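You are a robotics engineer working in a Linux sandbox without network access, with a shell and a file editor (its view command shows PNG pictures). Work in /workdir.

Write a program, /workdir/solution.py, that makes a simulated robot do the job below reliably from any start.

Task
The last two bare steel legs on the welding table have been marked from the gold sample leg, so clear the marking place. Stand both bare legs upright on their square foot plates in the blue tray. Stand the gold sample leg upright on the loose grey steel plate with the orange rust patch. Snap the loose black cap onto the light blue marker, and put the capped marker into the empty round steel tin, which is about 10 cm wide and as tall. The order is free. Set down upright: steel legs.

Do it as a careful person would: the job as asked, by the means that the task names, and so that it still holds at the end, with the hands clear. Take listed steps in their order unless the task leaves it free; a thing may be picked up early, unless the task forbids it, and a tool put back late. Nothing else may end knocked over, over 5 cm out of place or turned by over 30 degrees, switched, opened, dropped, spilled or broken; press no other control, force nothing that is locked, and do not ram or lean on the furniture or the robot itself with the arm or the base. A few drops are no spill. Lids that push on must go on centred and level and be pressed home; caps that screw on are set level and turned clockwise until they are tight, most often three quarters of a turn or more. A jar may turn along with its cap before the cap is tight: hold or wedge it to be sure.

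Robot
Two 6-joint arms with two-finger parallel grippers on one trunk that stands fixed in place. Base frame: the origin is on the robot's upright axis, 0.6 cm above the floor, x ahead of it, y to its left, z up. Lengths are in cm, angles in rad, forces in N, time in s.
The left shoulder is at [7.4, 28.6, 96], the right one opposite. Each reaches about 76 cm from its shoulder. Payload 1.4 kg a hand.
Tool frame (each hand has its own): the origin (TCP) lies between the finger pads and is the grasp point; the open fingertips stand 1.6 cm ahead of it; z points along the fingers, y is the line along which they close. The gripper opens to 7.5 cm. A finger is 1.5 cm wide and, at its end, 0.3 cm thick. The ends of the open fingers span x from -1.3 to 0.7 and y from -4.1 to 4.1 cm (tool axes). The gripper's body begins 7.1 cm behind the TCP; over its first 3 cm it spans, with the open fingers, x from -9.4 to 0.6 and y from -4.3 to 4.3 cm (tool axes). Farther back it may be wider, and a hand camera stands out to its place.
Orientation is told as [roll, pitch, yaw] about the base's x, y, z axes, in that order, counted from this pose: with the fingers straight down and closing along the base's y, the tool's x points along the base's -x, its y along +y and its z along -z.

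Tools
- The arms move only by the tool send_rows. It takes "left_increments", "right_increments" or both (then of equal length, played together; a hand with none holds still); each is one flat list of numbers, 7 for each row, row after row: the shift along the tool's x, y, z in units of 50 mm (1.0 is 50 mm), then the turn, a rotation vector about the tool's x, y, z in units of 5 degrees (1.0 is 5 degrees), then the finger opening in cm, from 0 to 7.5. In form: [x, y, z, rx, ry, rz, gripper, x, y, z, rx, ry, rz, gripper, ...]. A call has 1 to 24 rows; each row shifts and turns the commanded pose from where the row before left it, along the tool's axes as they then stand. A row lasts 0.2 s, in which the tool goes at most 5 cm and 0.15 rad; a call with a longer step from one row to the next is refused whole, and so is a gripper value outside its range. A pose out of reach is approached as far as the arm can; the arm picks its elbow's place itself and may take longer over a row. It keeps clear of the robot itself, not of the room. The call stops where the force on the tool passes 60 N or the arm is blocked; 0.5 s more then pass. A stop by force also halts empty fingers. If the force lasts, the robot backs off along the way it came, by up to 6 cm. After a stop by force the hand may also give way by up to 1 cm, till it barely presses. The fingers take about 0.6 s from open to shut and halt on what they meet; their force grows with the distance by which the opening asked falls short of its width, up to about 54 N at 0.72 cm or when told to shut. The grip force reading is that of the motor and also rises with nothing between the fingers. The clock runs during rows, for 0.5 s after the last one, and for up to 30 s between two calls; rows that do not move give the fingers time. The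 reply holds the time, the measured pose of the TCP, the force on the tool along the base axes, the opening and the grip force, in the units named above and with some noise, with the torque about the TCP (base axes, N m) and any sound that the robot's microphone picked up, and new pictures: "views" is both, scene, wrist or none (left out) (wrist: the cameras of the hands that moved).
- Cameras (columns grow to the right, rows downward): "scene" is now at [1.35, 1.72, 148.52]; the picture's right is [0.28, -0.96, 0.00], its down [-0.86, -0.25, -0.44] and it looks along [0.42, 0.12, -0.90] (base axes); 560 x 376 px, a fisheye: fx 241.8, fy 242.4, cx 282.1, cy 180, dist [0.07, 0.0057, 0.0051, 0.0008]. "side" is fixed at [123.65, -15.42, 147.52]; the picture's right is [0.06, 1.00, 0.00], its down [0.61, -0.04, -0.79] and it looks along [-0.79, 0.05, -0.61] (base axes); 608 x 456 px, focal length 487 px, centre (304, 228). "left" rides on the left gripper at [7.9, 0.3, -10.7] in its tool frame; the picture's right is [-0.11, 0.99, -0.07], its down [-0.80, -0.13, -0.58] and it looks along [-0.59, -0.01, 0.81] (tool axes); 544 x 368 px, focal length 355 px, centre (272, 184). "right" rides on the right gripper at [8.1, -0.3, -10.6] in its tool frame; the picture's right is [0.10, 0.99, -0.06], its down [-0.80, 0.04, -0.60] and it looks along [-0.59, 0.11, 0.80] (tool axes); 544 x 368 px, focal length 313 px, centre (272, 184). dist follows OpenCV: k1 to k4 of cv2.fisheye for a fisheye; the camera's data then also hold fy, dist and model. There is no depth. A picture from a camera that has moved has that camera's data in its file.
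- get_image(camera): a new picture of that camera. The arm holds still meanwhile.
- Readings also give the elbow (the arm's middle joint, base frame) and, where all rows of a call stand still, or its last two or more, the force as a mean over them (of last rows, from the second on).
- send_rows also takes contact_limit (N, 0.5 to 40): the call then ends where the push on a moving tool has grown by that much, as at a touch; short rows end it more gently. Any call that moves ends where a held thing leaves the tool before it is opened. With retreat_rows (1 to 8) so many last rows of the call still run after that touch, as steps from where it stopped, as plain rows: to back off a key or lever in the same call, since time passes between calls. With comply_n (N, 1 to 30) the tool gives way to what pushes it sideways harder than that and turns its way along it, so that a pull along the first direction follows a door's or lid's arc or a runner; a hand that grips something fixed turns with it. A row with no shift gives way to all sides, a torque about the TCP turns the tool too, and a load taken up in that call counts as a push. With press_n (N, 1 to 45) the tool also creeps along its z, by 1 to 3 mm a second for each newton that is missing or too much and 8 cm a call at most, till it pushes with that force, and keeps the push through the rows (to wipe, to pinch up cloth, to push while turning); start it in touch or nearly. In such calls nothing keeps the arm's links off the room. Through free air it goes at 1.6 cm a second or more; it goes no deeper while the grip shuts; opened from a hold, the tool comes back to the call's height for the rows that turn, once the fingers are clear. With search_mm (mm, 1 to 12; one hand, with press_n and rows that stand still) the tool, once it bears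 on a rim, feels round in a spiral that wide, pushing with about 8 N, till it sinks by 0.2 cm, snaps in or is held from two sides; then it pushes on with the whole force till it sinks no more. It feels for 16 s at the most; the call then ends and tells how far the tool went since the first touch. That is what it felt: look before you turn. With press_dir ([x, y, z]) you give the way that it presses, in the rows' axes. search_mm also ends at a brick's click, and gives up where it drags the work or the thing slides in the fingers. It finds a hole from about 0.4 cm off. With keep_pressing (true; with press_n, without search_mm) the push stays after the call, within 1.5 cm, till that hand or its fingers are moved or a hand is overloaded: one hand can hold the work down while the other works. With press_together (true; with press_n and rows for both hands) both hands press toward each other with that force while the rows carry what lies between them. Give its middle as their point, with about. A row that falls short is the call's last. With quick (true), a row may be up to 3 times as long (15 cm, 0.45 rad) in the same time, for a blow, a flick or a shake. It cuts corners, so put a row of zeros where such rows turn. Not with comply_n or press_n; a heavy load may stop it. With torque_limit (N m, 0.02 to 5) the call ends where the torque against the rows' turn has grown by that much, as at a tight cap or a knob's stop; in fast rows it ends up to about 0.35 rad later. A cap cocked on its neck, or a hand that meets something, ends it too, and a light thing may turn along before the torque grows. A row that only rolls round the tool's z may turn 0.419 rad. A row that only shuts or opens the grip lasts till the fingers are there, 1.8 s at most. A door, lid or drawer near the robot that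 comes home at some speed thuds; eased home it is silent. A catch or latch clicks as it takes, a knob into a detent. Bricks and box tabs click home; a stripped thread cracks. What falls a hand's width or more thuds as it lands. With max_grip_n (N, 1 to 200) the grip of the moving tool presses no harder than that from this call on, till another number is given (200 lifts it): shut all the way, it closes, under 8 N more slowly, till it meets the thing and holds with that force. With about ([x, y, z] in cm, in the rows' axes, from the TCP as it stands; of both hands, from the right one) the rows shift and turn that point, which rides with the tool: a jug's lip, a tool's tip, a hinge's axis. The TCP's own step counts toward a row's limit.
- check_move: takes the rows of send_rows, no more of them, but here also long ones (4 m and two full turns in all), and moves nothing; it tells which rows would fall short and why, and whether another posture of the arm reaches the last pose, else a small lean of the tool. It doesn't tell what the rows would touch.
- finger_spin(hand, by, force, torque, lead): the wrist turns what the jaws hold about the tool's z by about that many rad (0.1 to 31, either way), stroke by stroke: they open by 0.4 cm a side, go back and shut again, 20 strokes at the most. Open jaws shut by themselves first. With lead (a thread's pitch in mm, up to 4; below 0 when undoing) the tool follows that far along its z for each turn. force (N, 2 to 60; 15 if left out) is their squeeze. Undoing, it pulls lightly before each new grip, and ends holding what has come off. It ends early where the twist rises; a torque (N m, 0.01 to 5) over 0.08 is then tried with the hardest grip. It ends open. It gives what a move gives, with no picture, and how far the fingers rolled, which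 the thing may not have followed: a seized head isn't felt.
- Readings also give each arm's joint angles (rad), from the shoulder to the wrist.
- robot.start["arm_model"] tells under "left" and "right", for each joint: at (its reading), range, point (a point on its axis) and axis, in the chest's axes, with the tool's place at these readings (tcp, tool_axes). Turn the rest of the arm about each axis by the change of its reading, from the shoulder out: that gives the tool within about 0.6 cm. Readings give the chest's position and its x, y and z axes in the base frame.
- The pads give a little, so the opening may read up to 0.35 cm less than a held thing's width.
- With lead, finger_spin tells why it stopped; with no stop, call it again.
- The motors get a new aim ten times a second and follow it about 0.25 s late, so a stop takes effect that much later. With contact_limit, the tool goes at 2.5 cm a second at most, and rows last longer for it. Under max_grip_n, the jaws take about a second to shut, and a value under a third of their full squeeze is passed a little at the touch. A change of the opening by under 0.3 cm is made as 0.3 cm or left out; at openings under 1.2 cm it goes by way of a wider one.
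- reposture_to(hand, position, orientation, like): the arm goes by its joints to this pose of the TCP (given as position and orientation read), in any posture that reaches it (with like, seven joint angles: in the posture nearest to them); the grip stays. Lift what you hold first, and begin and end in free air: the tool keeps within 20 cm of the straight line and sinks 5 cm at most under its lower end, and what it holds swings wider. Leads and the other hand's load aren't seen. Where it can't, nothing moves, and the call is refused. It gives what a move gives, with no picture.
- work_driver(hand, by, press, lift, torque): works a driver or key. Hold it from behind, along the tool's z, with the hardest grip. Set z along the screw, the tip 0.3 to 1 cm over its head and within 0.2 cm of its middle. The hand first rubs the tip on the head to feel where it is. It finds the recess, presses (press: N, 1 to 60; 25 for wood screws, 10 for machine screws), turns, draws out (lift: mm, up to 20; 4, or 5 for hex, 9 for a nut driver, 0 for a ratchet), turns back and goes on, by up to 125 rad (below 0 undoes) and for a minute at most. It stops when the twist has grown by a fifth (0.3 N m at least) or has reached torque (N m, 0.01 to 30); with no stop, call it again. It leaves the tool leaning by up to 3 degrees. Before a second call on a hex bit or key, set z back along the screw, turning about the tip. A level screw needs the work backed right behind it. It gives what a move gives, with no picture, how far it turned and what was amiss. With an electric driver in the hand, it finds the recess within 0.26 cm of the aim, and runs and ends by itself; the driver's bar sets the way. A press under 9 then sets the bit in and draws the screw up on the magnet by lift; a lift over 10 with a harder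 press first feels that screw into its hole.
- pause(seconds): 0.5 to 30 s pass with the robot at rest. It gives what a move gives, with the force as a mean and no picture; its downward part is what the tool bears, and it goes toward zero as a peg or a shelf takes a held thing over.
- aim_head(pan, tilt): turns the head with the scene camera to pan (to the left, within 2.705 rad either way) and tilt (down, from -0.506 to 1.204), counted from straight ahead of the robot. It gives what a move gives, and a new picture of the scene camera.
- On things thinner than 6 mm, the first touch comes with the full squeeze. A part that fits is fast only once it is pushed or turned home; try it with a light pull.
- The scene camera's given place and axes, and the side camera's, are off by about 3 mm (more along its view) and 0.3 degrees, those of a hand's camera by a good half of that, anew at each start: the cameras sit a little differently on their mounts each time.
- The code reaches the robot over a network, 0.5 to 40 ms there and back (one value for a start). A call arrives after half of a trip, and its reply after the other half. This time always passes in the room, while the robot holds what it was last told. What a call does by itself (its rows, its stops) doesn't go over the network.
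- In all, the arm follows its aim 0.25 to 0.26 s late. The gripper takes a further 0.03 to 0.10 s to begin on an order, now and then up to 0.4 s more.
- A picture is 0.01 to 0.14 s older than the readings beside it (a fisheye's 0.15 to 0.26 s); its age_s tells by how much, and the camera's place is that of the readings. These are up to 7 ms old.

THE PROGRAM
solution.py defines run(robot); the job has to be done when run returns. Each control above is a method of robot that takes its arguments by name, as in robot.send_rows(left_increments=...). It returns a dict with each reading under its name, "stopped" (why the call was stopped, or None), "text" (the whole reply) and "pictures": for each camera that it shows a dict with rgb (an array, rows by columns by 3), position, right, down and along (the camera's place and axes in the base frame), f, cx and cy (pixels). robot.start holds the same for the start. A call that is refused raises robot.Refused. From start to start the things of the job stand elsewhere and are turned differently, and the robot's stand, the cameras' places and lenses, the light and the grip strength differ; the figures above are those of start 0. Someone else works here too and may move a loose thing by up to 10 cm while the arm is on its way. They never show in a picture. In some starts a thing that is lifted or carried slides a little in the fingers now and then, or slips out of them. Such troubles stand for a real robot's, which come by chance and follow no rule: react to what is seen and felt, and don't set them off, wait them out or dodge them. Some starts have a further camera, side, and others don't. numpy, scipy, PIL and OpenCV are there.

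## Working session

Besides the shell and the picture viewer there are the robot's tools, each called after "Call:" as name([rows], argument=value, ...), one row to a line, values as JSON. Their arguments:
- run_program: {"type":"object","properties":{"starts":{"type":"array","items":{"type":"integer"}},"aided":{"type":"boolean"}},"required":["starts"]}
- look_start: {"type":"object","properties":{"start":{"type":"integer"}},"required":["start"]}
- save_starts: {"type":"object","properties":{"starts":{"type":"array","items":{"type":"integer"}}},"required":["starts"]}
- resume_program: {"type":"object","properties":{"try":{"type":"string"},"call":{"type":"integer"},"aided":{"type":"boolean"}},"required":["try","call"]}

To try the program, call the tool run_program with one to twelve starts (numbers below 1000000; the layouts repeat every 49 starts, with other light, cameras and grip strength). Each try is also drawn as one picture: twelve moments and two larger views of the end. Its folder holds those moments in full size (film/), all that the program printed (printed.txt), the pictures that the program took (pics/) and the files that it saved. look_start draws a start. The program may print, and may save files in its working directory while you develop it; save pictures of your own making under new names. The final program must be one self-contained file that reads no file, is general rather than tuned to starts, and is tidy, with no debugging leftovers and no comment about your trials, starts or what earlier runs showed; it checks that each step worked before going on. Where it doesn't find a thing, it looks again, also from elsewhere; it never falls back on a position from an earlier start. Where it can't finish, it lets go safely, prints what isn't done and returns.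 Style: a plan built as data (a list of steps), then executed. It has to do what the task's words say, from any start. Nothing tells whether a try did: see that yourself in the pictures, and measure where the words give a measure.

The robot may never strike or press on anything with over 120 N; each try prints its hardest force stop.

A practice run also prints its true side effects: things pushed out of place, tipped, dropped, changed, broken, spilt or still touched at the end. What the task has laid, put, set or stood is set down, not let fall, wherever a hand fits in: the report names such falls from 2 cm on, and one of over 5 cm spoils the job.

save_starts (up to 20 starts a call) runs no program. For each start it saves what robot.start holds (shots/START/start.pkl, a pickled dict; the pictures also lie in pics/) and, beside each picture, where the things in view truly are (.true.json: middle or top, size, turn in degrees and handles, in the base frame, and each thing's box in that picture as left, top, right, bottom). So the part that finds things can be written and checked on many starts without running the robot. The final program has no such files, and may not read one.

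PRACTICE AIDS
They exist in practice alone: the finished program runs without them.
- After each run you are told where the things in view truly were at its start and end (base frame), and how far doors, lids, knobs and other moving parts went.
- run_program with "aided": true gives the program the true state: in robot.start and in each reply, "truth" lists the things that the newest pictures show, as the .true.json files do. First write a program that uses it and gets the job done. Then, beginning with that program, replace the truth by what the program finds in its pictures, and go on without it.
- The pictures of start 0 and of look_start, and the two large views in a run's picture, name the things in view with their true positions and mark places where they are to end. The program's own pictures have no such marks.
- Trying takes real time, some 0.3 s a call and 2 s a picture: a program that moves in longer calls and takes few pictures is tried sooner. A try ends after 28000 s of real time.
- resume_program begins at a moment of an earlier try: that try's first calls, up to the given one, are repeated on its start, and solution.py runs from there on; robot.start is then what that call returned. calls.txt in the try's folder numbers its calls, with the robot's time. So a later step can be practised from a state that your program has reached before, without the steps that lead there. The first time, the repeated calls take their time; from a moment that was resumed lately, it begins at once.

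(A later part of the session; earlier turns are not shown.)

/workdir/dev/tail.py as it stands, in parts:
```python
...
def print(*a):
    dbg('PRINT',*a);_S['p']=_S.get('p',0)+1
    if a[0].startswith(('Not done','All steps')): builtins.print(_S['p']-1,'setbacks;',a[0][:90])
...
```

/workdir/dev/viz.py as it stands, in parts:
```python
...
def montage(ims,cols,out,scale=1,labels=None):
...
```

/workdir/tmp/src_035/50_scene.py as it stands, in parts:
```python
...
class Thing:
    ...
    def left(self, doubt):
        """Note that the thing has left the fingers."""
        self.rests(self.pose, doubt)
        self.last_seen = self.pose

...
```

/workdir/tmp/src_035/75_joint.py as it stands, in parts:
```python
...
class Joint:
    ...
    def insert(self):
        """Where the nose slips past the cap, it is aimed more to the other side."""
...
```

View /workdir/tmp/m.jpg

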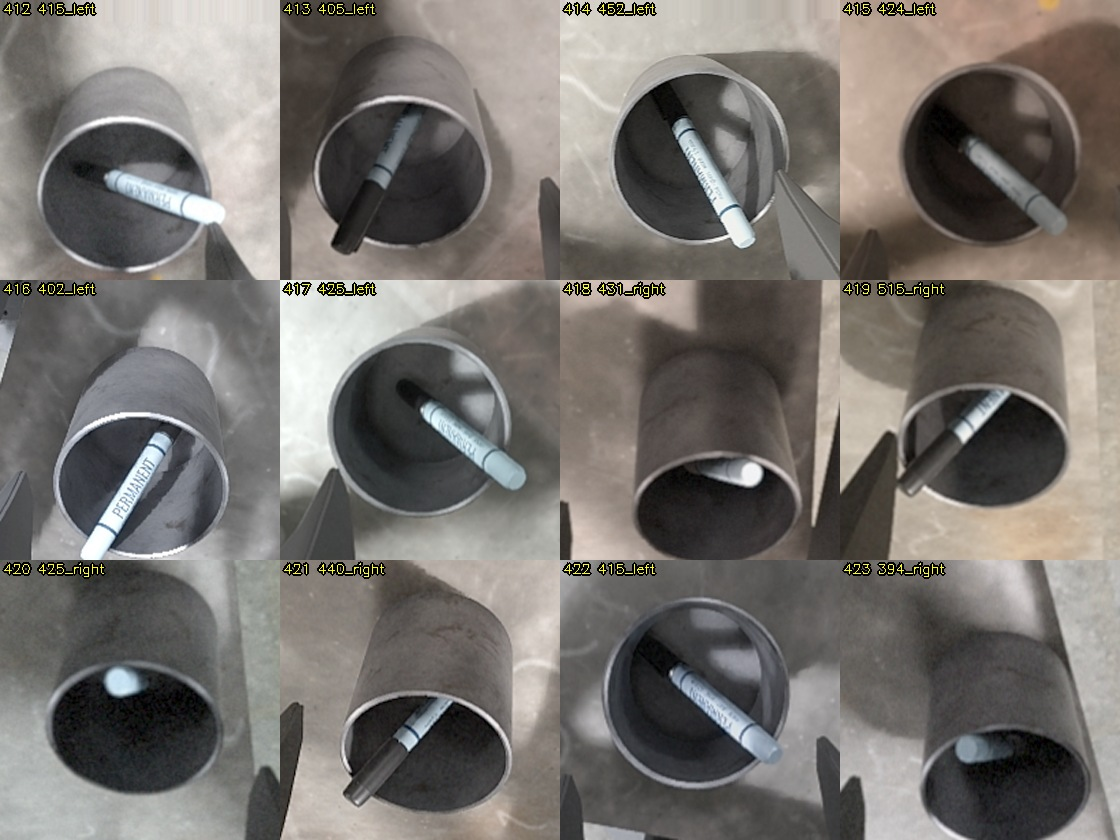

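```bash
cd /workdir && ls -la tmp/m.jpg && cmp solution.py runs/035_start412/solution.py && echo same && cp solution.py tmp/final_035.py && cp -r src tmp/src_035
```

```text
-rw-r--r-- 1 agent agent 193360 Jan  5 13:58 tmp/m.jpg
same
```

```bash
cd /workdir && cat > tmp/tins2.py <<'E'
import json,glob,cv2,numpy as np,sys
sys.path.insert(0,'dev')
from viz import montage
T={418:(23.2,21.3,77.5),420:(29.6,15.1,76.4),423:(27.3,18.4,77.4)}
ims=[];labels=[]
for s,p in T.items():
    got=[]
    for f in sorted(glob.glob(f'runs/035_start{s}/pics/*left.json')):
        j=json.load(open(f)); d=np.array(p)-np.array(j['position']); z=d@j['along']
        if z<5: continue
        u=j['cx']+j['f']*(d@j['right'])/z; v=j['cy']+j['f']*(d@j['down'])/z
        if abs(u-272)<110 and 50<v<230 and z<45: got.append((f,u,v,j['f']*9/z))
    for f,u,v,r in got[-2:]:
        c=cv2.getRectSubPix(cv2.imread(f[:-5]+'.png'),(int(2*r),int(2*r)),(u,v))
        c=cv2.resize(c,(260,260),interpolation=cv2.INTER_CUBIC)
        ims.append((255*(c/255.)**0.6).astype(np.uint8));labels.append(f'{s} {f.split("/")[-1][:-5]}')
montage(ims,6,'tmp/m.jpg',1,labels)
E
python3 tmp/tins2.py; grep -n "FOOT_CORNERS\|^TRAY\|^PLATE\|def tray\|def plate" -A2 src/25_things.py | head -50
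cat > tmp/meas.py <<'E'
import numpy as np
D={412:((65.1,7.2,-91),(65.5,1.5,-1),(62.1,13.3,-91),(32.3,-24.2,110),(31.9,-24.5,-160)),
413:((63.8,-3.2,79),(63.2,-9.3,-102),(62.4,2.6,-100),(26,-29.3,-146),(25.5,-29.5,123)),
414:((68.7,9.9,-10),(62.7,7.8,-10),(75.2,11.5,-10),(34.2,-26.3,152),(34.1,-26.4,152)),
415:((68.7,5.6,-86),(69.7,-.3,5),(65.6,11.2,-85),(32.7,-17.2,-6),(32.7,-17.2,-6)),
416:((65.3,-5.8,0),(71,-8.8,90),(59.7,-5.6,-89),(25.5,-24.6,-141),(25.4,-24.8,39)),
417:((67.6,6.4,174),(73.5,2.9,9),(62,7.2,-6),(22.7,-22.3,-102),(22.7,-22.1,169)),
418:((64.9,11.5,81),(67.1,4.8,-99),(63.1,17.7,-99),(28.3,-14.9,-71),(28.3,-14.8,108)),
419:((26.7,-77.3,-82),(22.6,-72.4,-81),(30.1,-83.2,8),(5.1,-46.6,-173),(3.6,-46.4,6)),
420:((73.1,12.2,5),(79.6,13,5),(67.8,10.8,-175),(42.3,-25.9,178),(42.3,-25.9,88)),
421:((65.8,1.7,-98),(61.9,-3.7,82),(64.1,7.8,-8),(30.2,-22.4,-74),(30.1,-22.4,-74)),
422:((68.8,1.2,-87),(69.3,-4.8,-87),(66,6.5,-86),(37.4,-26.6,10),(37.5,-26.6,100)),
423:((69.6,-2.4,125),(70.9,-9.5,-54),(63.6,.6,-144),(31.7,-19.2,-96),(31.3,-19.5,-96))}
def rel(a,b):
    t=np.radians(a[2]);R=np.array([[np.cos(t),np.sin(t)],[-np.sin(t),np.cos(t)]])
    return tuple(np.round(R@(np.array(b[:2])-a[:2]),1).tolist())+((b[2]-a[2]+45)%90-45,)
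for s,(t,a,b,p,g) in D.items(): print(s,rel(t,a),rel(t,b),rel(p,g))
E
python3 tmp/meas.py
```

```text
39:TRAY_FLOOR = 0.3
40:TRAY_SOLIDS = [block((-15, -12, 0), (15, -11.7, 4)), block((-15, 11.7, 0), (15, 12, 4)),
41-               block((-15, -12, 0), (-14.7, 12, 4)), block((14.7, -12, 0), (15, 12, 4)),
42-               block((-15, -12, 0), (15, 12, TRAY_FLOOR))]
43:TRAY_EDGES = pieces(*rectangle(14.95, 11.95, 4, 1.5), *rectangle(15, 12, 0, 1.5), length=3)
44:PLATE_TOP = 0.5
45:PLATE_SOLIDS = [block((-7.5, -5.5, 0), (7.5, 5.5, PLATE_TOP))]
46:PLATE_EDGES = pieces(*rectangle(7.5, 5.5, PLATE_TOP, 0.2), length=2)
47-TIN_RADIUS, TIN_HEIGHT, TIN_FLOOR = 5.0, 10.0, 0.7
48-TIN_SOLIDS = [block((-5, -5, 0), (5, 5, TIN_HEIGHT), TIN_RADIUS, 0.4),
--
176:TRAY = Kind(lambda eye: unhidden(TRAY_EDGES, TRAY_SOLIDS, eye), TRAY_SOLIDS,
177-            (Cue((0, -4, 4), grid(span(12, 6), (-9, -3, 3, 9), [2]), ring(22, 19, 2)),),
178-            11, period=np.pi, floor=TRAY_FLOOR)
179:PLATE = Kind(lambda eye: PLATE_EDGES, PLATE_SOLIDS,
180-             (Cue((0, -15, 0), ON_PLATE, ring(11, 9, 0)), Cue((0, 3, -0.3), ring(1.5, 1, PLATE_TOP, 6), ON_PLATE)),
181-             5, period=np.pi, floor=PLATE_TOP)
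412 (5.7, 0.5, 0) (-6.0, -3.1, 0) (-0.1, 0.5, 0)
413 (-6.1, -0.6, -1) (5.4, 2.5, 1) (0.5, -0.1, -1)
414 (-5.5, -3.1, 0) (6.1, 2.7, 0) (0.0, 0.1, 0)
415 (6.0, 0.6, 1) (-5.8, -2.7, 1) (0.0, 0.0, 0)
416 (5.7, -3.0, 0) (-5.6, 0.2, 1) (0.2, 0.1, 0)
417 (-6.2, 2.9, 15) (5.7, -0.2, 0) (-0.2, -0.0, 1)
418 (-6.3, -3.2, 0) (5.8, 2.7, 0) (-0.1, 0.0, -1)
419 (-5.4, -3.4, 1) (6.3, 2.5, 0) (1.5, -0.4, -1)
420 (6.5, 0.2, 0) (-5.4, -0.9, 0) (0.0, 0.0, 0)
421 (5.9, -3.1, 0) (-5.8, -2.5, 0) (-0.0, -0.1, 0)
422 (6.0, 0.2, 0) (-5.4, -2.5, 1) (0.1, -0.0, 0)
423 (-6.6, 3.0, 1) (5.9, 3.2, 1) (0.3, -0.4, 0)
```

View /workdir/tmp/m.jpg

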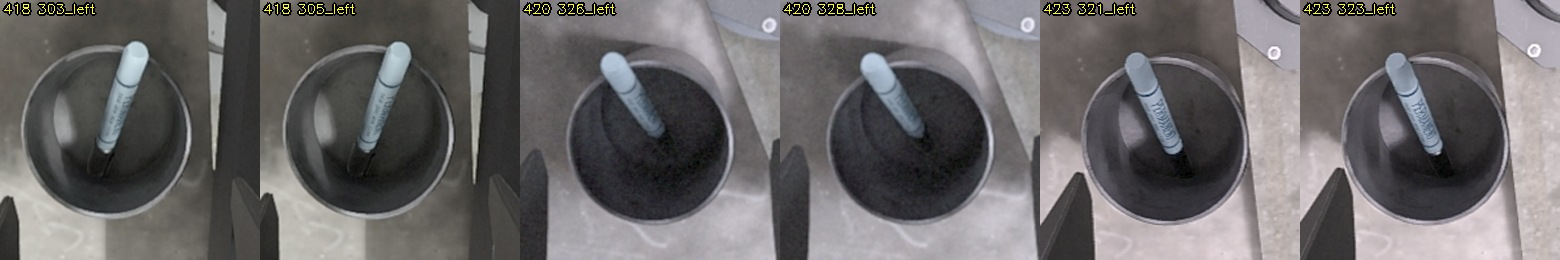

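Call:
run_program(starts=[424,425,426,427,428,429,430,431,432,433,434,435])

```text
start 424: the program ran to its end; ended at 990 s after 422 calls; force stops 0; side effects: none; picture: runs/036_start424/film.png
truly, at the start (base frame, cm): fresh steel leg middle [54.4, -28.9, 80.6], turned -40.0 degrees; blue steel tray top [62.3, 5.7, 71.9], turned 100.0 degrees; marked steel leg middle [43.7, 34.8, 80.6], turned 64.0 degrees; gold sample leg middle [68.4, -22.6, 80.6], turned 136.0 degrees; rusty plate middle [28.0, -28.0, 71.9], turned -121.0 degrees; marker middle [40.8, -7.3, 72.3], turned -75.0 degrees; quench tin middle [40.8, 7.5, 76.7], turned -159.0 degrees; marker cap middle [32.9, 0.9, 72.4], turned -89.0 degrees; tape scrap middle [47.1, -62.9, 71.8], its own corners [[45.3, -61.6, 71.7], [46.6, -64.9, 72.2], [48.8, -64.1, 72.2], [47.6, -60.8, 71.7]], 100% lying open
truly, at the end (base frame, cm): fresh steel leg middle [61.0, -0.9, 81.0], turned 10.0 degrees; blue steel tray top [62.3, 5.7, 71.9], turned 100.0 degrees; marked steel leg middle [58.6, 10.8, 81.0], turned 10.0 degrees; gold sample leg middle [27.5, -28.2, 81.1], turned 149.0 degrees; rusty plate middle [28.0, -28.0, 71.9], turned -121.0 degrees; marker middle [40.7, 7.6, 77.3], turned -30.0 degrees; quench tin middle [40.8, 7.5, 76.7], turned -159.0 degrees
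truly, parts that move: drill switch turns from 0 (shut) to 90 (open) degrees: 0 at the start, 0 to 0 on the way, 0 at the end; torch trigger slides from 0 (shut) to 5 (open) mm: -0 at the start, -0 to -0 on the way, -0 at the end; drill chuck turns from 0 (shut) to 360 (open) degrees: 0 at the start, 0 to 0 on the way, 0 at the end
snap the cap onto the marker: the fingers missed the marker
All steps are done.

start 425: the program ran to its end; ended at 926 s after 439 calls; force stops 0; side effects: none; picture: runs/036_start425/film.png
truly, at the start (base frame, cm): fresh steel leg middle [58.0, -27.1, 79.9], turned -156.0 degrees; blue steel tray top [79.8, -12.3, 71.3], turned -83.0 degrees; marked steel leg middle [63.5, 28.9, 79.9], turned -87.0 degrees; gold sample leg middle [76.5, -40.4, 79.9], turned -169.0 degrees; rusty plate middle [35.5, -22.4, 71.3], turned 0.0 degrees; marker middle [48.5, -9.7, 71.7], turned -80.0 degrees; quench tin middle [34.6, 14.1, 76.0], turned -50.0 degrees; marker cap middle [41.7, -3.7, 71.7], turned -90.0 degrees
truly, at the end (base frame, cm): fresh steel leg middle [76.2, -6.9, 80.3], turned -99.0 degrees; blue steel tray top [79.8, -12.3, 71.3], turned -83.0 degrees; marked steel leg middle [78.2, -18.5, 80.3], turned -84.0 degrees; gold sample leg middle [34.7, -22.3, 80.4], turned -178.0 degrees; rusty plate middle [35.5, -22.4, 71.3], turned 0.0 degrees; marker middle [35.9, 12.6, 77.8], turned -176.0 degrees; quench tin middle [34.9, 13.6, 76.0], turned -50.0 degrees
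truly, parts that move: drill switch turns from 0 (shut) to 90 (open) degrees: 0 at the start, 0 to 0 on the way, 0 at the end; torch trigger slides from 0 (shut) to 5 (open) mm: -0 at the start, -0 to -0 on the way, -0 at the end; drill chuck turns from 0 (shut) to 360 (open) degrees: 0 at the start, 0 to 0 on the way, 0 at the end; drill quill slides from 0 (shut) to 53 (open) mm: -0 at the start, -0 to -0 on the way, -0 at the end; drill feed lever turns from 0 (shut) to 150 (open) degrees: -0 at the start, -0 to -0 on the way, -0 at the end
stand the gold leg on the rusty plate: stopped in row 6 (right hand): the held thing left the tool; the commanded pose is now the measured one
All steps are done.

start 426: the program ran to its end; ended at 1030 s after 468 calls; force stops 0; side effects: none; picture: runs/036_start426/film.png
truly, at the start (base frame, cm): fresh steel leg middle [61.5, -28.8, 81.7], turned 132.0 degrees; blue steel tray top [68.2, -2.0, 73.1], turned 10.0 degrees; marked steel leg middle [50.7, 30.6, 81.7], turned 119.0 degrees; gold sample leg middle [77.0, -33.6, 81.7], turned -130.0 degrees; rusty plate middle [41.7, -24.8, 73.1], turned -72.0 degrees; marker middle [44.5, -10.2, 73.5], turned -80.0 degrees; quench tin middle [32.7, 16.9, 77.8], turned 74.0 degrees; marker cap middle [36.4, -4.7, 73.5], turned -85.0 degrees
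truly, at the end (base frame, cm): fresh steel leg middle [62.8, -5.8, 82.1], turned -170.0 degrees; blue steel tray top [68.2, -2.0, 73.1], turned 10.0 degrees; marked steel leg middle [74.5, -3.7, 82.1], turned 10.0 degrees; gold sample leg middle [42.1, -24.3, 82.2], turned -72.0 degrees; rusty plate middle [41.7, -24.8, 73.1], turned -72.0 degrees; marker middle [31.9, 14.8, 80.1], turned -59.0 degrees; quench tin middle [32.7, 16.8, 77.8], turned 74.0 degrees
truly, parts that move: drill switch turns from 0 (shut) to 90 (open) degrees: 0 at the start, 0 to 0 on the way, 0 at the end; drill chuck turns from 0 (shut) to 360 (open) degrees: 0 at the start, 0 to 0 on the way, 0 at the end; torch trigger slides from 0 (shut) to 5 (open) mm: -0 at the start, -0 to -0 on the way, -0 at the end
stand the gold leg on the rusty plate: the gold leg slid or caught on something
All steps are done.

start 427: the program ran to its end; ended at 752 s after 338 calls; force stops 0; side effects: none; picture: runs/036_start427/film.png
truly, at the start (base frame, cm): fresh steel leg middle [57.3, -30.1, 80.8], turned -31.0 degrees; blue steel tray top [67.5, -6.2, 72.1], turned 165.0 degrees; marked steel leg middle [55.9, 25.2, 80.8], turned 175.0 degrees; gold sample leg middle [77.8, -35.2, 80.8], turned -36.0 degrees; rusty plate middle [41.0, -36.2, 72.1], turned -36.0 degrees; marker middle [41.3, -15.0, 72.5], turned -93.0 degrees; quench tin middle [27.0, 10.4, 76.9], turned 122.0 degrees; marker cap middle [32.9, -7.3, 72.6], turned -96.0 degrees; tape scrap middle [39.2, -72.3, 72.1], its own corners [[37.6, -70.8, 71.9], [38.4, -74.3, 72.4], [40.7, -73.7, 72.4], [39.9, -70.2, 71.9]], 100% lying open
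truly, at the end (base frame, cm): fresh steel leg middle [72.0, -10.2, 81.2], turned -12.0 degrees; blue steel tray top [67.5, -6.2, 72.1], turned 165.0 degrees; marked steel leg middle [62.3, -2.0, 81.2], turned 165.0 degrees; gold sample leg middle [40.9, -36.4, 81.3], turned 53.0 degrees; rusty plate middle [41.0, -36.2, 72.1], turned -36.0 degrees; marker middle [26.6, 9.0, 78.6], turned -66.0 degrees; quench tin middle [27.1, 9.9, 76.9], turned 122.0 degrees
truly, parts that move: drill switch turns from 0 (shut) to 90 (open) degrees: 0 at the start, 0 to 0 on the way, 0 at the end; drill chuck turns from 0 (shut) to 360 (open) degrees: 0 at the start, 0 to 0 on the way, 0 at the end; drill quill slides from 0 (shut) to 53 (open) mm: -0 at the start, -0 to -0 on the way, -0 at the end; drill feed lever turns from 0 (shut) to 150 (open) degrees: -0 at the start, -0 to -0 on the way, -0 at the end
stand the second bare leg in the tray: the second bare leg slid or caught on something
All steps are done.

start 428: the program ran to its end; ended at 806 s after 377 calls; force stops 0; side effects: none; picture: runs/036_start428/film.png
truly, at the start (base frame, cm): fresh steel leg middle [53.8, -25.7, 80.3], turned 105.0 degrees; blue steel tray top [63.7, -1.0, 71.7], turned 92.0 degrees; marked steel leg middle [53.5, 39.3, 80.3], turned 95.0 degrees; gold sample leg middle [69.4, -25.7, 80.3], turned 154.0 degrees; rusty plate middle [27.5, -22.6, 71.7], turned 96.0 degrees; marker middle [43.2, -7.5, 72.1], turned -105.0 degrees; quench tin middle [27.1, 16.7, 76.4], turned -175.0 degrees; marker cap middle [35.5, -0.4, 72.1], turned -91.0 degrees; tape scrap middle [47.2, -64.7, 71.6], its own corners [[45.5, -63.4, 71.4], [46.6, -66.7, 71.9], [48.9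, -65.9, 71.9], [47.8, -62.6, 71.4]], 100% lying open
truly, at the end (base frame, cm): fresh steel leg middle [64.0, -7.0, 80.7], turned 92.0 degrees; blue steel tray top [63.7, -1.0, 71.7], turned 92.0 degrees; marked steel leg middle [60.1, 4.6, 80.7], turned 92.0 degrees; gold sample leg middle [27.4, -22.7, 80.8], turned -173.0 degrees; rusty plate middle [27.5, -22.6, 71.7], turned 96.0 degrees; marker middle [26.9, 14.4, 78.7], turned -86.0 degrees; quench tin middle [27.1, 16.6, 76.4], turned -175.0 degrees
truly, parts that move: drill switch turns from 0 (shut) to 90 (open) degrees: 0 at the start, 0 to 0 on the way, 0 at the end; torch trigger slides from 0 (shut) to 5 (open) mm: -0 at the start, -0 to -0 on the way, -0 at the end; drill chuck turns from 0 (shut) to 360 (open) degrees: 0 at the start, 0 to 0 on the way, 0 at the end
All steps are done.

start 429: the program ran to its end; ended at 836 s after 386 calls; force stops 0; side effects: none; picture: runs/036_start429/film.png
truly, at the start (base frame, cm): fresh steel leg middle [58.2, -20.6, 81.4], turned -32.0 degrees; blue steel tray top [65.4, 2.7, 72.7], turned -89.0 degrees; marked steel leg middle [56.9, 32.0, 81.4], turned 127.0 degrees; gold sample leg middle [81.8, -26.1, 81.4], turned 5.0 degrees; rusty plate middle [40.2, -29.7, 72.7], turned 168.0 degrees; marker middle [44.4, -11.4, 73.1], turned -95.0 degrees; quench tin middle [43.0, 14.1, 77.5], turned -96.0 degrees; marker cap middle [34.8, -1.8, 73.2], turned -88.0 degrees; tape scrap middle [50.4, -65.2, 72.6], its own corners [[48.6, -64.0, 72.5], [50.0, -67.3, 72.9], [52.2, -66.4, 72.9], [50.8, -63.1, 72.5]], 100% lying open
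truly, at the end (base frame, cm): fresh steel leg middle [62.5, -3.7, 81.8], turned 1.0 degrees; blue steel tray top [65.4, 2.7, 72.7], turned -89.0 degrees; marked steel leg middle [62.5, 8.3, 81.8], turned -178.0 degrees; gold sample leg middle [40.3, -29.8, 81.9], turned -11.0 degrees; rusty plate middle [40.2, -29.7, 72.7], turned 168.0 degrees; marker middle [43.0, 11.9, 79.8], turned -82.0 degrees; quench tin middle [43.0, 14.1, 77.5], turned -96.0 degrees
truly, parts that move: drill switch turns from 0 (shut) to 90 (open) degrees: 0 at the start, 0 to 0 on the way, 0 at the end; drill chuck turns from 0 (shut) to 360 (open) degrees: 0 at the start, 0 to 0 on the way, 0 at the end; torch trigger slides from 0 (shut) to 5 (open) mm: -0 at the start, -0 to -0 on the way, -0 at the end; drill feed lever turns from 0 (shut) to 150 (open) degrees: -0 at the start, -0 to -0 on the way, -0 at the end; drill quill slides from 0 (shut) to 53 (open) mm: -0 at the start, -0 to -0 on the way, -0 at the end
All steps are done.

start 430: the program ran to its end; ended at 865 s after 401 calls; force stops 0; side effects: none; picture: runs/036_start430/film.png
truly, at the start (base frame, cm): fresh steel leg middle [53.0, -28.9, 81.4], turned -76.0 degrees; blue steel tray top [73.7, 8.9, 72.7], turned 68.0 degrees; marked steel leg middle [56.7, 43.0, 81.4], turned 83.0 degrees; gold sample leg middle [65.5, -14.9, 81.4], turned 11.0 degrees; rusty plate middle [27.3, -7.1, 72.7], turned -99.0 degrees; marker middle [44.1, -4.0, 73.1], turned -87.0 degrees; quench tin middle [43.0, 17.1, 77.5], turned 101.0 degrees; marker cap middle [36.8, 6.7, 73.2], turned -92.0 degrees; tape scrap middle [47.1, -57.8, 72.6], its own corners [[45.4, -56.4, 72.5], [46.4, -59.8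, 73.0], [48.7, -59.1, 73.0], [47.7, -55.7, 72.5]], 100% lying open; torch trigger middle [35.2, -64.8, 61.5], slid to -0.0 (shut 0.0, open 0.5); welding torch middle [37.6, -66.0, 61.5], turned -92.0 degrees
truly, at the end (base frame, cm): fresh steel leg middle [76.3, 14.2, 81.8], turned -22.0 degrees; blue steel tray top [73.7, 8.9, 72.7], turned 68.0 degrees; marked steel leg middle [68.7, 4.4, 81.8], turned 68.0 degrees; gold sample leg middle [27.4, -6.7, 81.9], turned 80.0 degrees; rusty plate middle [27.3, -7.1, 72.7], turned -99.0 degrees; marker middle [43.5, 15.2, 79.6], turned -83.0 degrees; quench tin middle [43.0, 17.1, 77.5], turned 101.0 degrees
truly, parts that move: torch trigger slides from 0 (shut) to 5 (open) mm: -0 at the start, -0 to -0 on the way, -0 at the end; drill switch turns from 0 (shut) to 90 (open) degrees: 0 at the start, 0 to 0 on the way, 0 at the end
All steps are done.

start 431: the program ran to its end; ended at 842 s after 381 calls; force stops 0; side effects: none; picture: runs/036_start431/film.png
truly, at the start (base frame, cm): fresh steel leg middle [51.7, -34.9, 81.5], turned -130.0 degrees; blue steel tray top [65.0, -4.0, 72.8], turned -81.0 degrees; marked steel leg middle [49.1, 39.3, 81.5], turned 92.0 degrees; gold sample leg middle [69.0, -32.7, 81.5], turned 31.0 degrees; rusty plate middle [28.7, -26.7, 72.8], turned -71.0 degrees; marker middle [43.0, -7.7, 73.2], turned -106.0 degrees; quench tin middle [42.9, 24.5, 77.6], turned -27.0 degrees; marker cap middle [34.1, 0.6, 73.3], turned -95.0 degrees; tape scrap middle [41.2, -64.4, 72.7], its own corners [[39.6, -62.9, 72.6], [40.5, -66.4, 73.0], [42.8, -65.7, 73.0], [41.9, -62.3, 72.6]], 100% lying open
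truly, at the end (base frame, cm): fresh steel leg middle [68.8, -9.3, 81.9], turned -155.0 degrees; blue steel tray top [65.0, -4.0, 72.8], turned -81.0 degrees; marked steel leg middle [61.7, 1.4, 81.9], turned 9.0 degrees; gold sample leg middle [28.5, -26.8, 82.0], turned 109.0 degrees; rusty plate middle [28.7, -26.7, 72.8], turned -71.0 degrees; marker middle [43.8, 26.4, 79.8], turned 79.0 degrees; quench tin middle [42.9, 24.5, 77.6], turned -27.0 degrees
truly, parts that move: torch trigger slides from 0 (shut) to 5 (open) mm: -0 at the start, -0 to -0 on the way, -0 at the end; drill switch turns from 0 (shut) to 90 (open) degrees: 0 at the start, 0 to 0 on the way, 0 at the end; drill chuck turns from 0 (shut) to 360 (open) degrees: 0 at the start, 0 to 0 on the way, 0 at the end; drill feed lever turns from 0 (shut) to 150 (open) degrees: -0 at the start, -0 to -0 on the way, -0 at the end
All steps are done.

start 432: the program ran to its end; ended at 719 s after 327 calls; force stops 0; side effects: none; picture: runs/036_start432/film.png
truly, at the start (base frame, cm): fresh steel leg middle [50.0, -26.1, 80.7], turned -33.0 degrees; blue steel tray top [65.0, -7.0, 72.0], turned 72.0 degrees; marked steel leg middle [50.6, 31.8, 80.7], turned -139.0 degrees; gold sample leg middle [64.9, -32.1, 80.7], turned -126.0 degrees; rusty plate middle [32.4, -16.4, 72.0], turned 74.0 degrees; marker middle [38.9, -3.1, 72.4], turned -93.0 degrees; quench tin middle [37.3, 26.8, 76.8], turned 104.0 degrees; marker cap middle [32.9, 3.9, 72.5], turned -94.0 degrees; tape scrap middle [40.9, -60.9, 71.9], its own corners [[39.3, -59.5, 71.8], [40.3, -62.9, 72.3], [42.6, -62.2, 72.3], [41.6, -58.8, 71.8]], 100% lying open; slotted angle iron middle [52.1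, -68.1, 73.1], turned -69.0 degrees; electrode stub middle [55.8, -59.1, 72.0], turned -110.0 degrees; torch trigger middle [28.8, -67.5, 60.8], slid to -0.0 (shut 0.0, open 0.5)
truly, at the end (base frame, cm): fresh steel leg middle [60.2, -11.8, 81.1], turned -18.0 degrees; blue steel tray top [65.0, -7.0, 72.0], turned 72.0 degrees; marked steel leg middle [66.8, -1.8, 81.1], turned -109.0 degrees; gold sample leg middle [32.1, -16.6, 81.2], turned 164.0 degrees; rusty plate middle [32.4, -16.4, 72.0], turned 74.0 degrees; marker middle [36.9, 28.0, 78.5], turned -43.0 degrees; quench tin middle [37.3, 26.8, 76.8], turned 104.0 degrees
truly, parts that move: torch trigger slides from 0 (shut) to 5 (open) mm: -0 at the start, -0 to -0 on the way, -0 at the end
All steps are done.

start 433: the program ran to its end; ended at 3466 s after 1189 calls; force stops 0; side effects: leg tipped; leg was dropped, not set down; marked steel leg was let fall 8 cm into its place; picture: runs/036_start433/film.png
truly, at the start (base frame, cm): fresh steel leg middle [29.6, -46.0, 80.8], turned 62.0 degrees; blue steel tray top [61.2, -45.6, 72.1], turned 45.0 degrees; marked steel leg middle [73.9, -5.0, 80.8], turned 43.0 degrees; gold sample leg middle [33.0, -60.1, 80.8], turned 135.0 degrees; rusty plate middle [18.2, -35.2, 72.1], turned 113.0 degrees; marker middle [33.9, -30.4, 72.5], turned -118.0 degrees; quench tin middle [45.7, -6.8, 76.9], turned -4.0 degrees; marker cap middle [31.7, -20.1, 72.6], turned -136.0 degrees
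truly, at the end (base frame, cm): fresh steel leg middle [52.7, -52.1, 81.2], turned 53.0 degrees; blue steel tray top [58.5, -48.8, 72.1], turned 52.0 degrees; marked steel leg middle [64.8, -21.6, 76.7], turned -64.0 degrees; gold sample leg middle [18.4, -36.6, 81.3], turned 113.0 degrees; rusty plate middle [18.2, -35.2, 72.1], turned 113.0 degrees; marker middle [45.4, -6.5, 77.5], turned 176.0 degrees; quench tin middle [45.7, -6.8, 76.9], turned -4.0 degrees; tape scrap middle [-5.7, -73.6, 72.0], its own corners [[-6.0, -71.5, 71.9], [-7.6, -74.7, 72.4], [-5.4, -75.7, 72.4], [-3.9, -72.6, 71.9]], 100% lying open; slotted angle iron middle [3.7, -84.1, 73.1], turned -73.0 degrees; torch trigger middle [-19.2, -70.5, 60.9], slid to -0.0 (shut 0.0, open 0.5); welding torch middle [-18.3, -73.0, 60.9], turned -136.0 degrees
truly, parts that move: torch trigger slides from 0 (shut) to 5 (open) mm: -0 at the start, -0 to -0 on the way, -0 at the end; drill chuck turns from 0 (shut) to 360 (open) degrees: 0 at the start, 0 to 0 on the way, 0 at the end; drill switch turns from 0 (shut) to 90 (open) degrees: 0 at the start, 0 to 0 on the way, 0 at the end; drill quill slides from 0 (shut) to 53 (open) mm: -0 at the start, -0 to -0 on the way, -0 at the end
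stand the first bare leg in the tray: stopped in row 4 (right hand): the held thing left the tool; the commanded pose is now the measured one
stand the first bare leg in the tray: the first bare leg is nowhere to be seen
stand the first bare leg in the tray: the first bare leg is nowhere to be seen
stand the first bare leg in the tray: the first bare leg is nowhere to be seen
stand the first bare leg in the tray: the first bare leg is nowhere to be seen
stand the first bare leg in the tray: the first bare leg is nowhere to be seen
stand the first bare leg in the tray: the first bare leg is nowhere to be seen
stand the first bare leg in the tray: the first bare leg is nowhere to be seen
stand the first bare leg in the tray: the first bare leg is nowhere to be seen
stand the first bare leg in the tray: the first bare leg is nowhere to be seen
Not done: stand the first bare leg in the tray

start 434: the program ran to its end; ended at 936 s after 408 calls; force stops 0; side effects: none; picture: runs/036_start434/film.png
truly, at the start (base frame, cm): fresh steel leg middle [50.9, -27.6, 81.4], turned -69.0 degrees; blue steel tray top [65.5, -3.0, 72.8], turned 91.0 degrees; marked steel leg middle [65.0, 38.5, 81.4], turned 2.0 degrees; gold sample leg middle [71.8, -28.5, 81.4], turned 80.0 degrees; rusty plate middle [33.5, -24.9, 72.8], turned 164.0 degrees; marker middle [44.6, -4.2, 73.2], turned -88.0 degrees; quench tin middle [41.5, 24.9, 77.5], turned -66.0 degrees; marker cap middle [37.6, 3.2, 73.2], turned -96.0 degrees; tape scrap middle [43.3, -61.8, 72.7], its own corners [[41.8, -60.4, 72.5], [42.6, -63.8, 73.0], [44.9, -63.3, 73.0], [44.1, -59.8, 72.5]], 100% lying open
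truly, at the end (base frame, cm): fresh steel leg middle [62.6, -9.3, 81.8], turned 1.0 degrees; blue steel tray top [65.5, -3.0, 72.8], turned 91.0 degrees; marked steel leg middle [62.0, 2.7, 81.8], turned 1.0 degrees; gold sample leg middle [33.3, -24.8, 81.9], turned 163.0 degrees; rusty plate middle [33.5, -24.8, 72.8], turned 164.0 degrees; marker middle [42.2, 25.9, 79.2], turned 117.0 degrees; quench tin middle [41.8, 25.1, 77.5], turned -66.0 degrees
truly, parts that move: torch trigger slides from 0 (shut) to 5 (open) mm: -0 at the start, -0 to -0 on the way, -0 at the end
snap the cap onto the marker: the marker's nose didn't find into the cap
All steps are done.

start 435: the program ran to its end; ended at 923 s after 439 calls; force stops 0; side effects: none; picture: runs/036_start435/film.png
truly, at the start (base frame, cm): fresh steel leg middle [32.3, -52.2, 81.4], turned -27.0 degrees; blue steel tray top [59.8, -46.6, 72.7], turned -123.0 degrees; marked steel leg middle [68.9, 1.3, 81.4], turned 58.0 degrees; gold sample leg middle [55.0, -73.3, 81.4], turned -70.0 degrees; rusty plate middle [18.7, -34.9, 72.8], turned -31.0 degrees; marker middle [35.1, -33.4, 73.1], turned -141.0 degrees; quench tin middle [37.0, -5.5, 77.5], turned -123.0 degrees; marker cap middle [36.1, -19.6, 73.2], turned -133.0 degrees
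truly, at the end (base frame, cm): fresh steel leg middle [56.7, -51.8, 81.8], turned 57.0 degrees; blue steel tray top [59.8, -46.6, 72.7], turned -123.0 degrees; marked steel leg middle [60.8, -40.6, 81.8], turned -33.0 degrees; gold sample leg middle [18.2, -34.8, 81.9], turned 149.0 degrees; rusty plate middle [18.7, -34.9, 72.8], turned -31.0 degrees; marker middle [37.5, -6.5, 79.2], turned 42.0 degrees; quench tin middle [37.0, -5.5, 77.5], turned -123.0 degrees; tape scrap middle [1.6, -75.1, 72.7], its own corners [[1.2, -72.9, 72.5], [-0.2, -76.2, 73.0], [2.0, -77.1, 73.0], [3.5, -73.9, 72.5]], 100% lying open
truly, parts that move: torch trigger slides from 0 (shut) to 5 (open) mm: -0 at the start, -0 to -0 on the way, -0 at the end
stand the first bare leg in the tray: the first bare leg slid or caught on something
stand the gold leg on the rusty plate: the gold leg isn't seen in its place
All steps are done.
```

```bash
cd /workdir && grep -n "^import\|^from\|open(\|truth\|pickle\|print(\|imwrite\|TODO\|debug" solution.py; echo; grep -n "#" solution.py | cut -c1-170; sed -n 1,30p solution.py
```

```text
3:from contextlib import suppress
4:from dataclasses import dataclass, replace
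5:from functools import cached_property
7:import cv2
8:import numpy as np
9:from numpy.linalg import inv, norm
10:from scipy import ndimage
11:from scipy.spatial import ConvexHull
12:from scipy.spatial.transform import Rotation
2195:            print(f"{step.name}: {setback}")
2211:    print("Not done: " + "; ".join(undone) if undone else "All steps are done.")

19:# ---------------------------------------------------------------- geometry
197:# ---------------------------------------------------------------- shapes and free space
398:# ---------------------------------------------------------------- the things of the job
399:# An upright thing's origin is the middle of its underside. A leg's post stands on its
400:# (-x, -y) corner. Marker and cap have theirs mid-axis, with x toward the tip or the mouth.
424:POST_MARKS = LEG_HEIGHT - 0.8 * np.arange(5)  # short pieces at the top, which is all that a level hand sees
522:ROUGH = 2.0  # the least cost of a grasp that leaves the thing's pose in doubt
595:# ---------------------------------------------------------------- pictures
756:# ---------------------------------------------------------------- what isn't known exactly
815:# ---------------------------------------------------------------- the arms
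817:STIFFNESS = np.array([8000.0, 8000, 8000, 1000, 1000, 1000])  # N cm per rad
818:FRICTION = np.array([4.5, 10, 7.5, 6.5, 6.5, 5.5]) / 1000  # rad by which a joint trails its command
1020:# ---------------------------------------------------------------- the scene
1396:# ---------------------------------------------------------------- choosing grasps and places
1403:MOST_GIVE = 0.49  # rad; a joint that stays much farther behind its command counts as blocked
1594:# ---------------------------------------------------------------- going and looking
1945:# ---------------------------------------------------------------- putting the cap on
1949:SHOWINGS = [(2.5, 5, -4.5), (2.5, -5, -4.5), (2.5, 0, 0), (1.5, 0, 0)]  # the marker's tip, from the cap's mouth
2083:# ---------------------------------------------------------------- the job
"""Clear the marking place: legs into the tray and onto the plate, capped marker into the tin."""

from contextlib import suppress
from dataclasses import dataclass, replace
from functools import cached_property

import cv2
import numpy as np
from numpy.linalg import inv, norm
from scipy import ndimage
from scipy.spatial import ConvexHull
from scipy.spatial.transform import Rotation

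SIDES = ("left", "right")
UP = np.array([0.0, 0.0, 1.0])
FINGERS_DOWN = np.diag([-1.0, 1.0, -1.0])


# ---------------------------------------------------------------- geometry

def turn(vector):
    """Rotation matrix of a rotation vector."""
    vector = np.array(vector, float)
    return Rotation.from_rotvec(vector.reshape(-1, 3)).as_matrix().reshape(vector.shape + (3,))


def turn_vector(rotation):
    return Rotation.from_matrix(rotation).as_rotvec()
```

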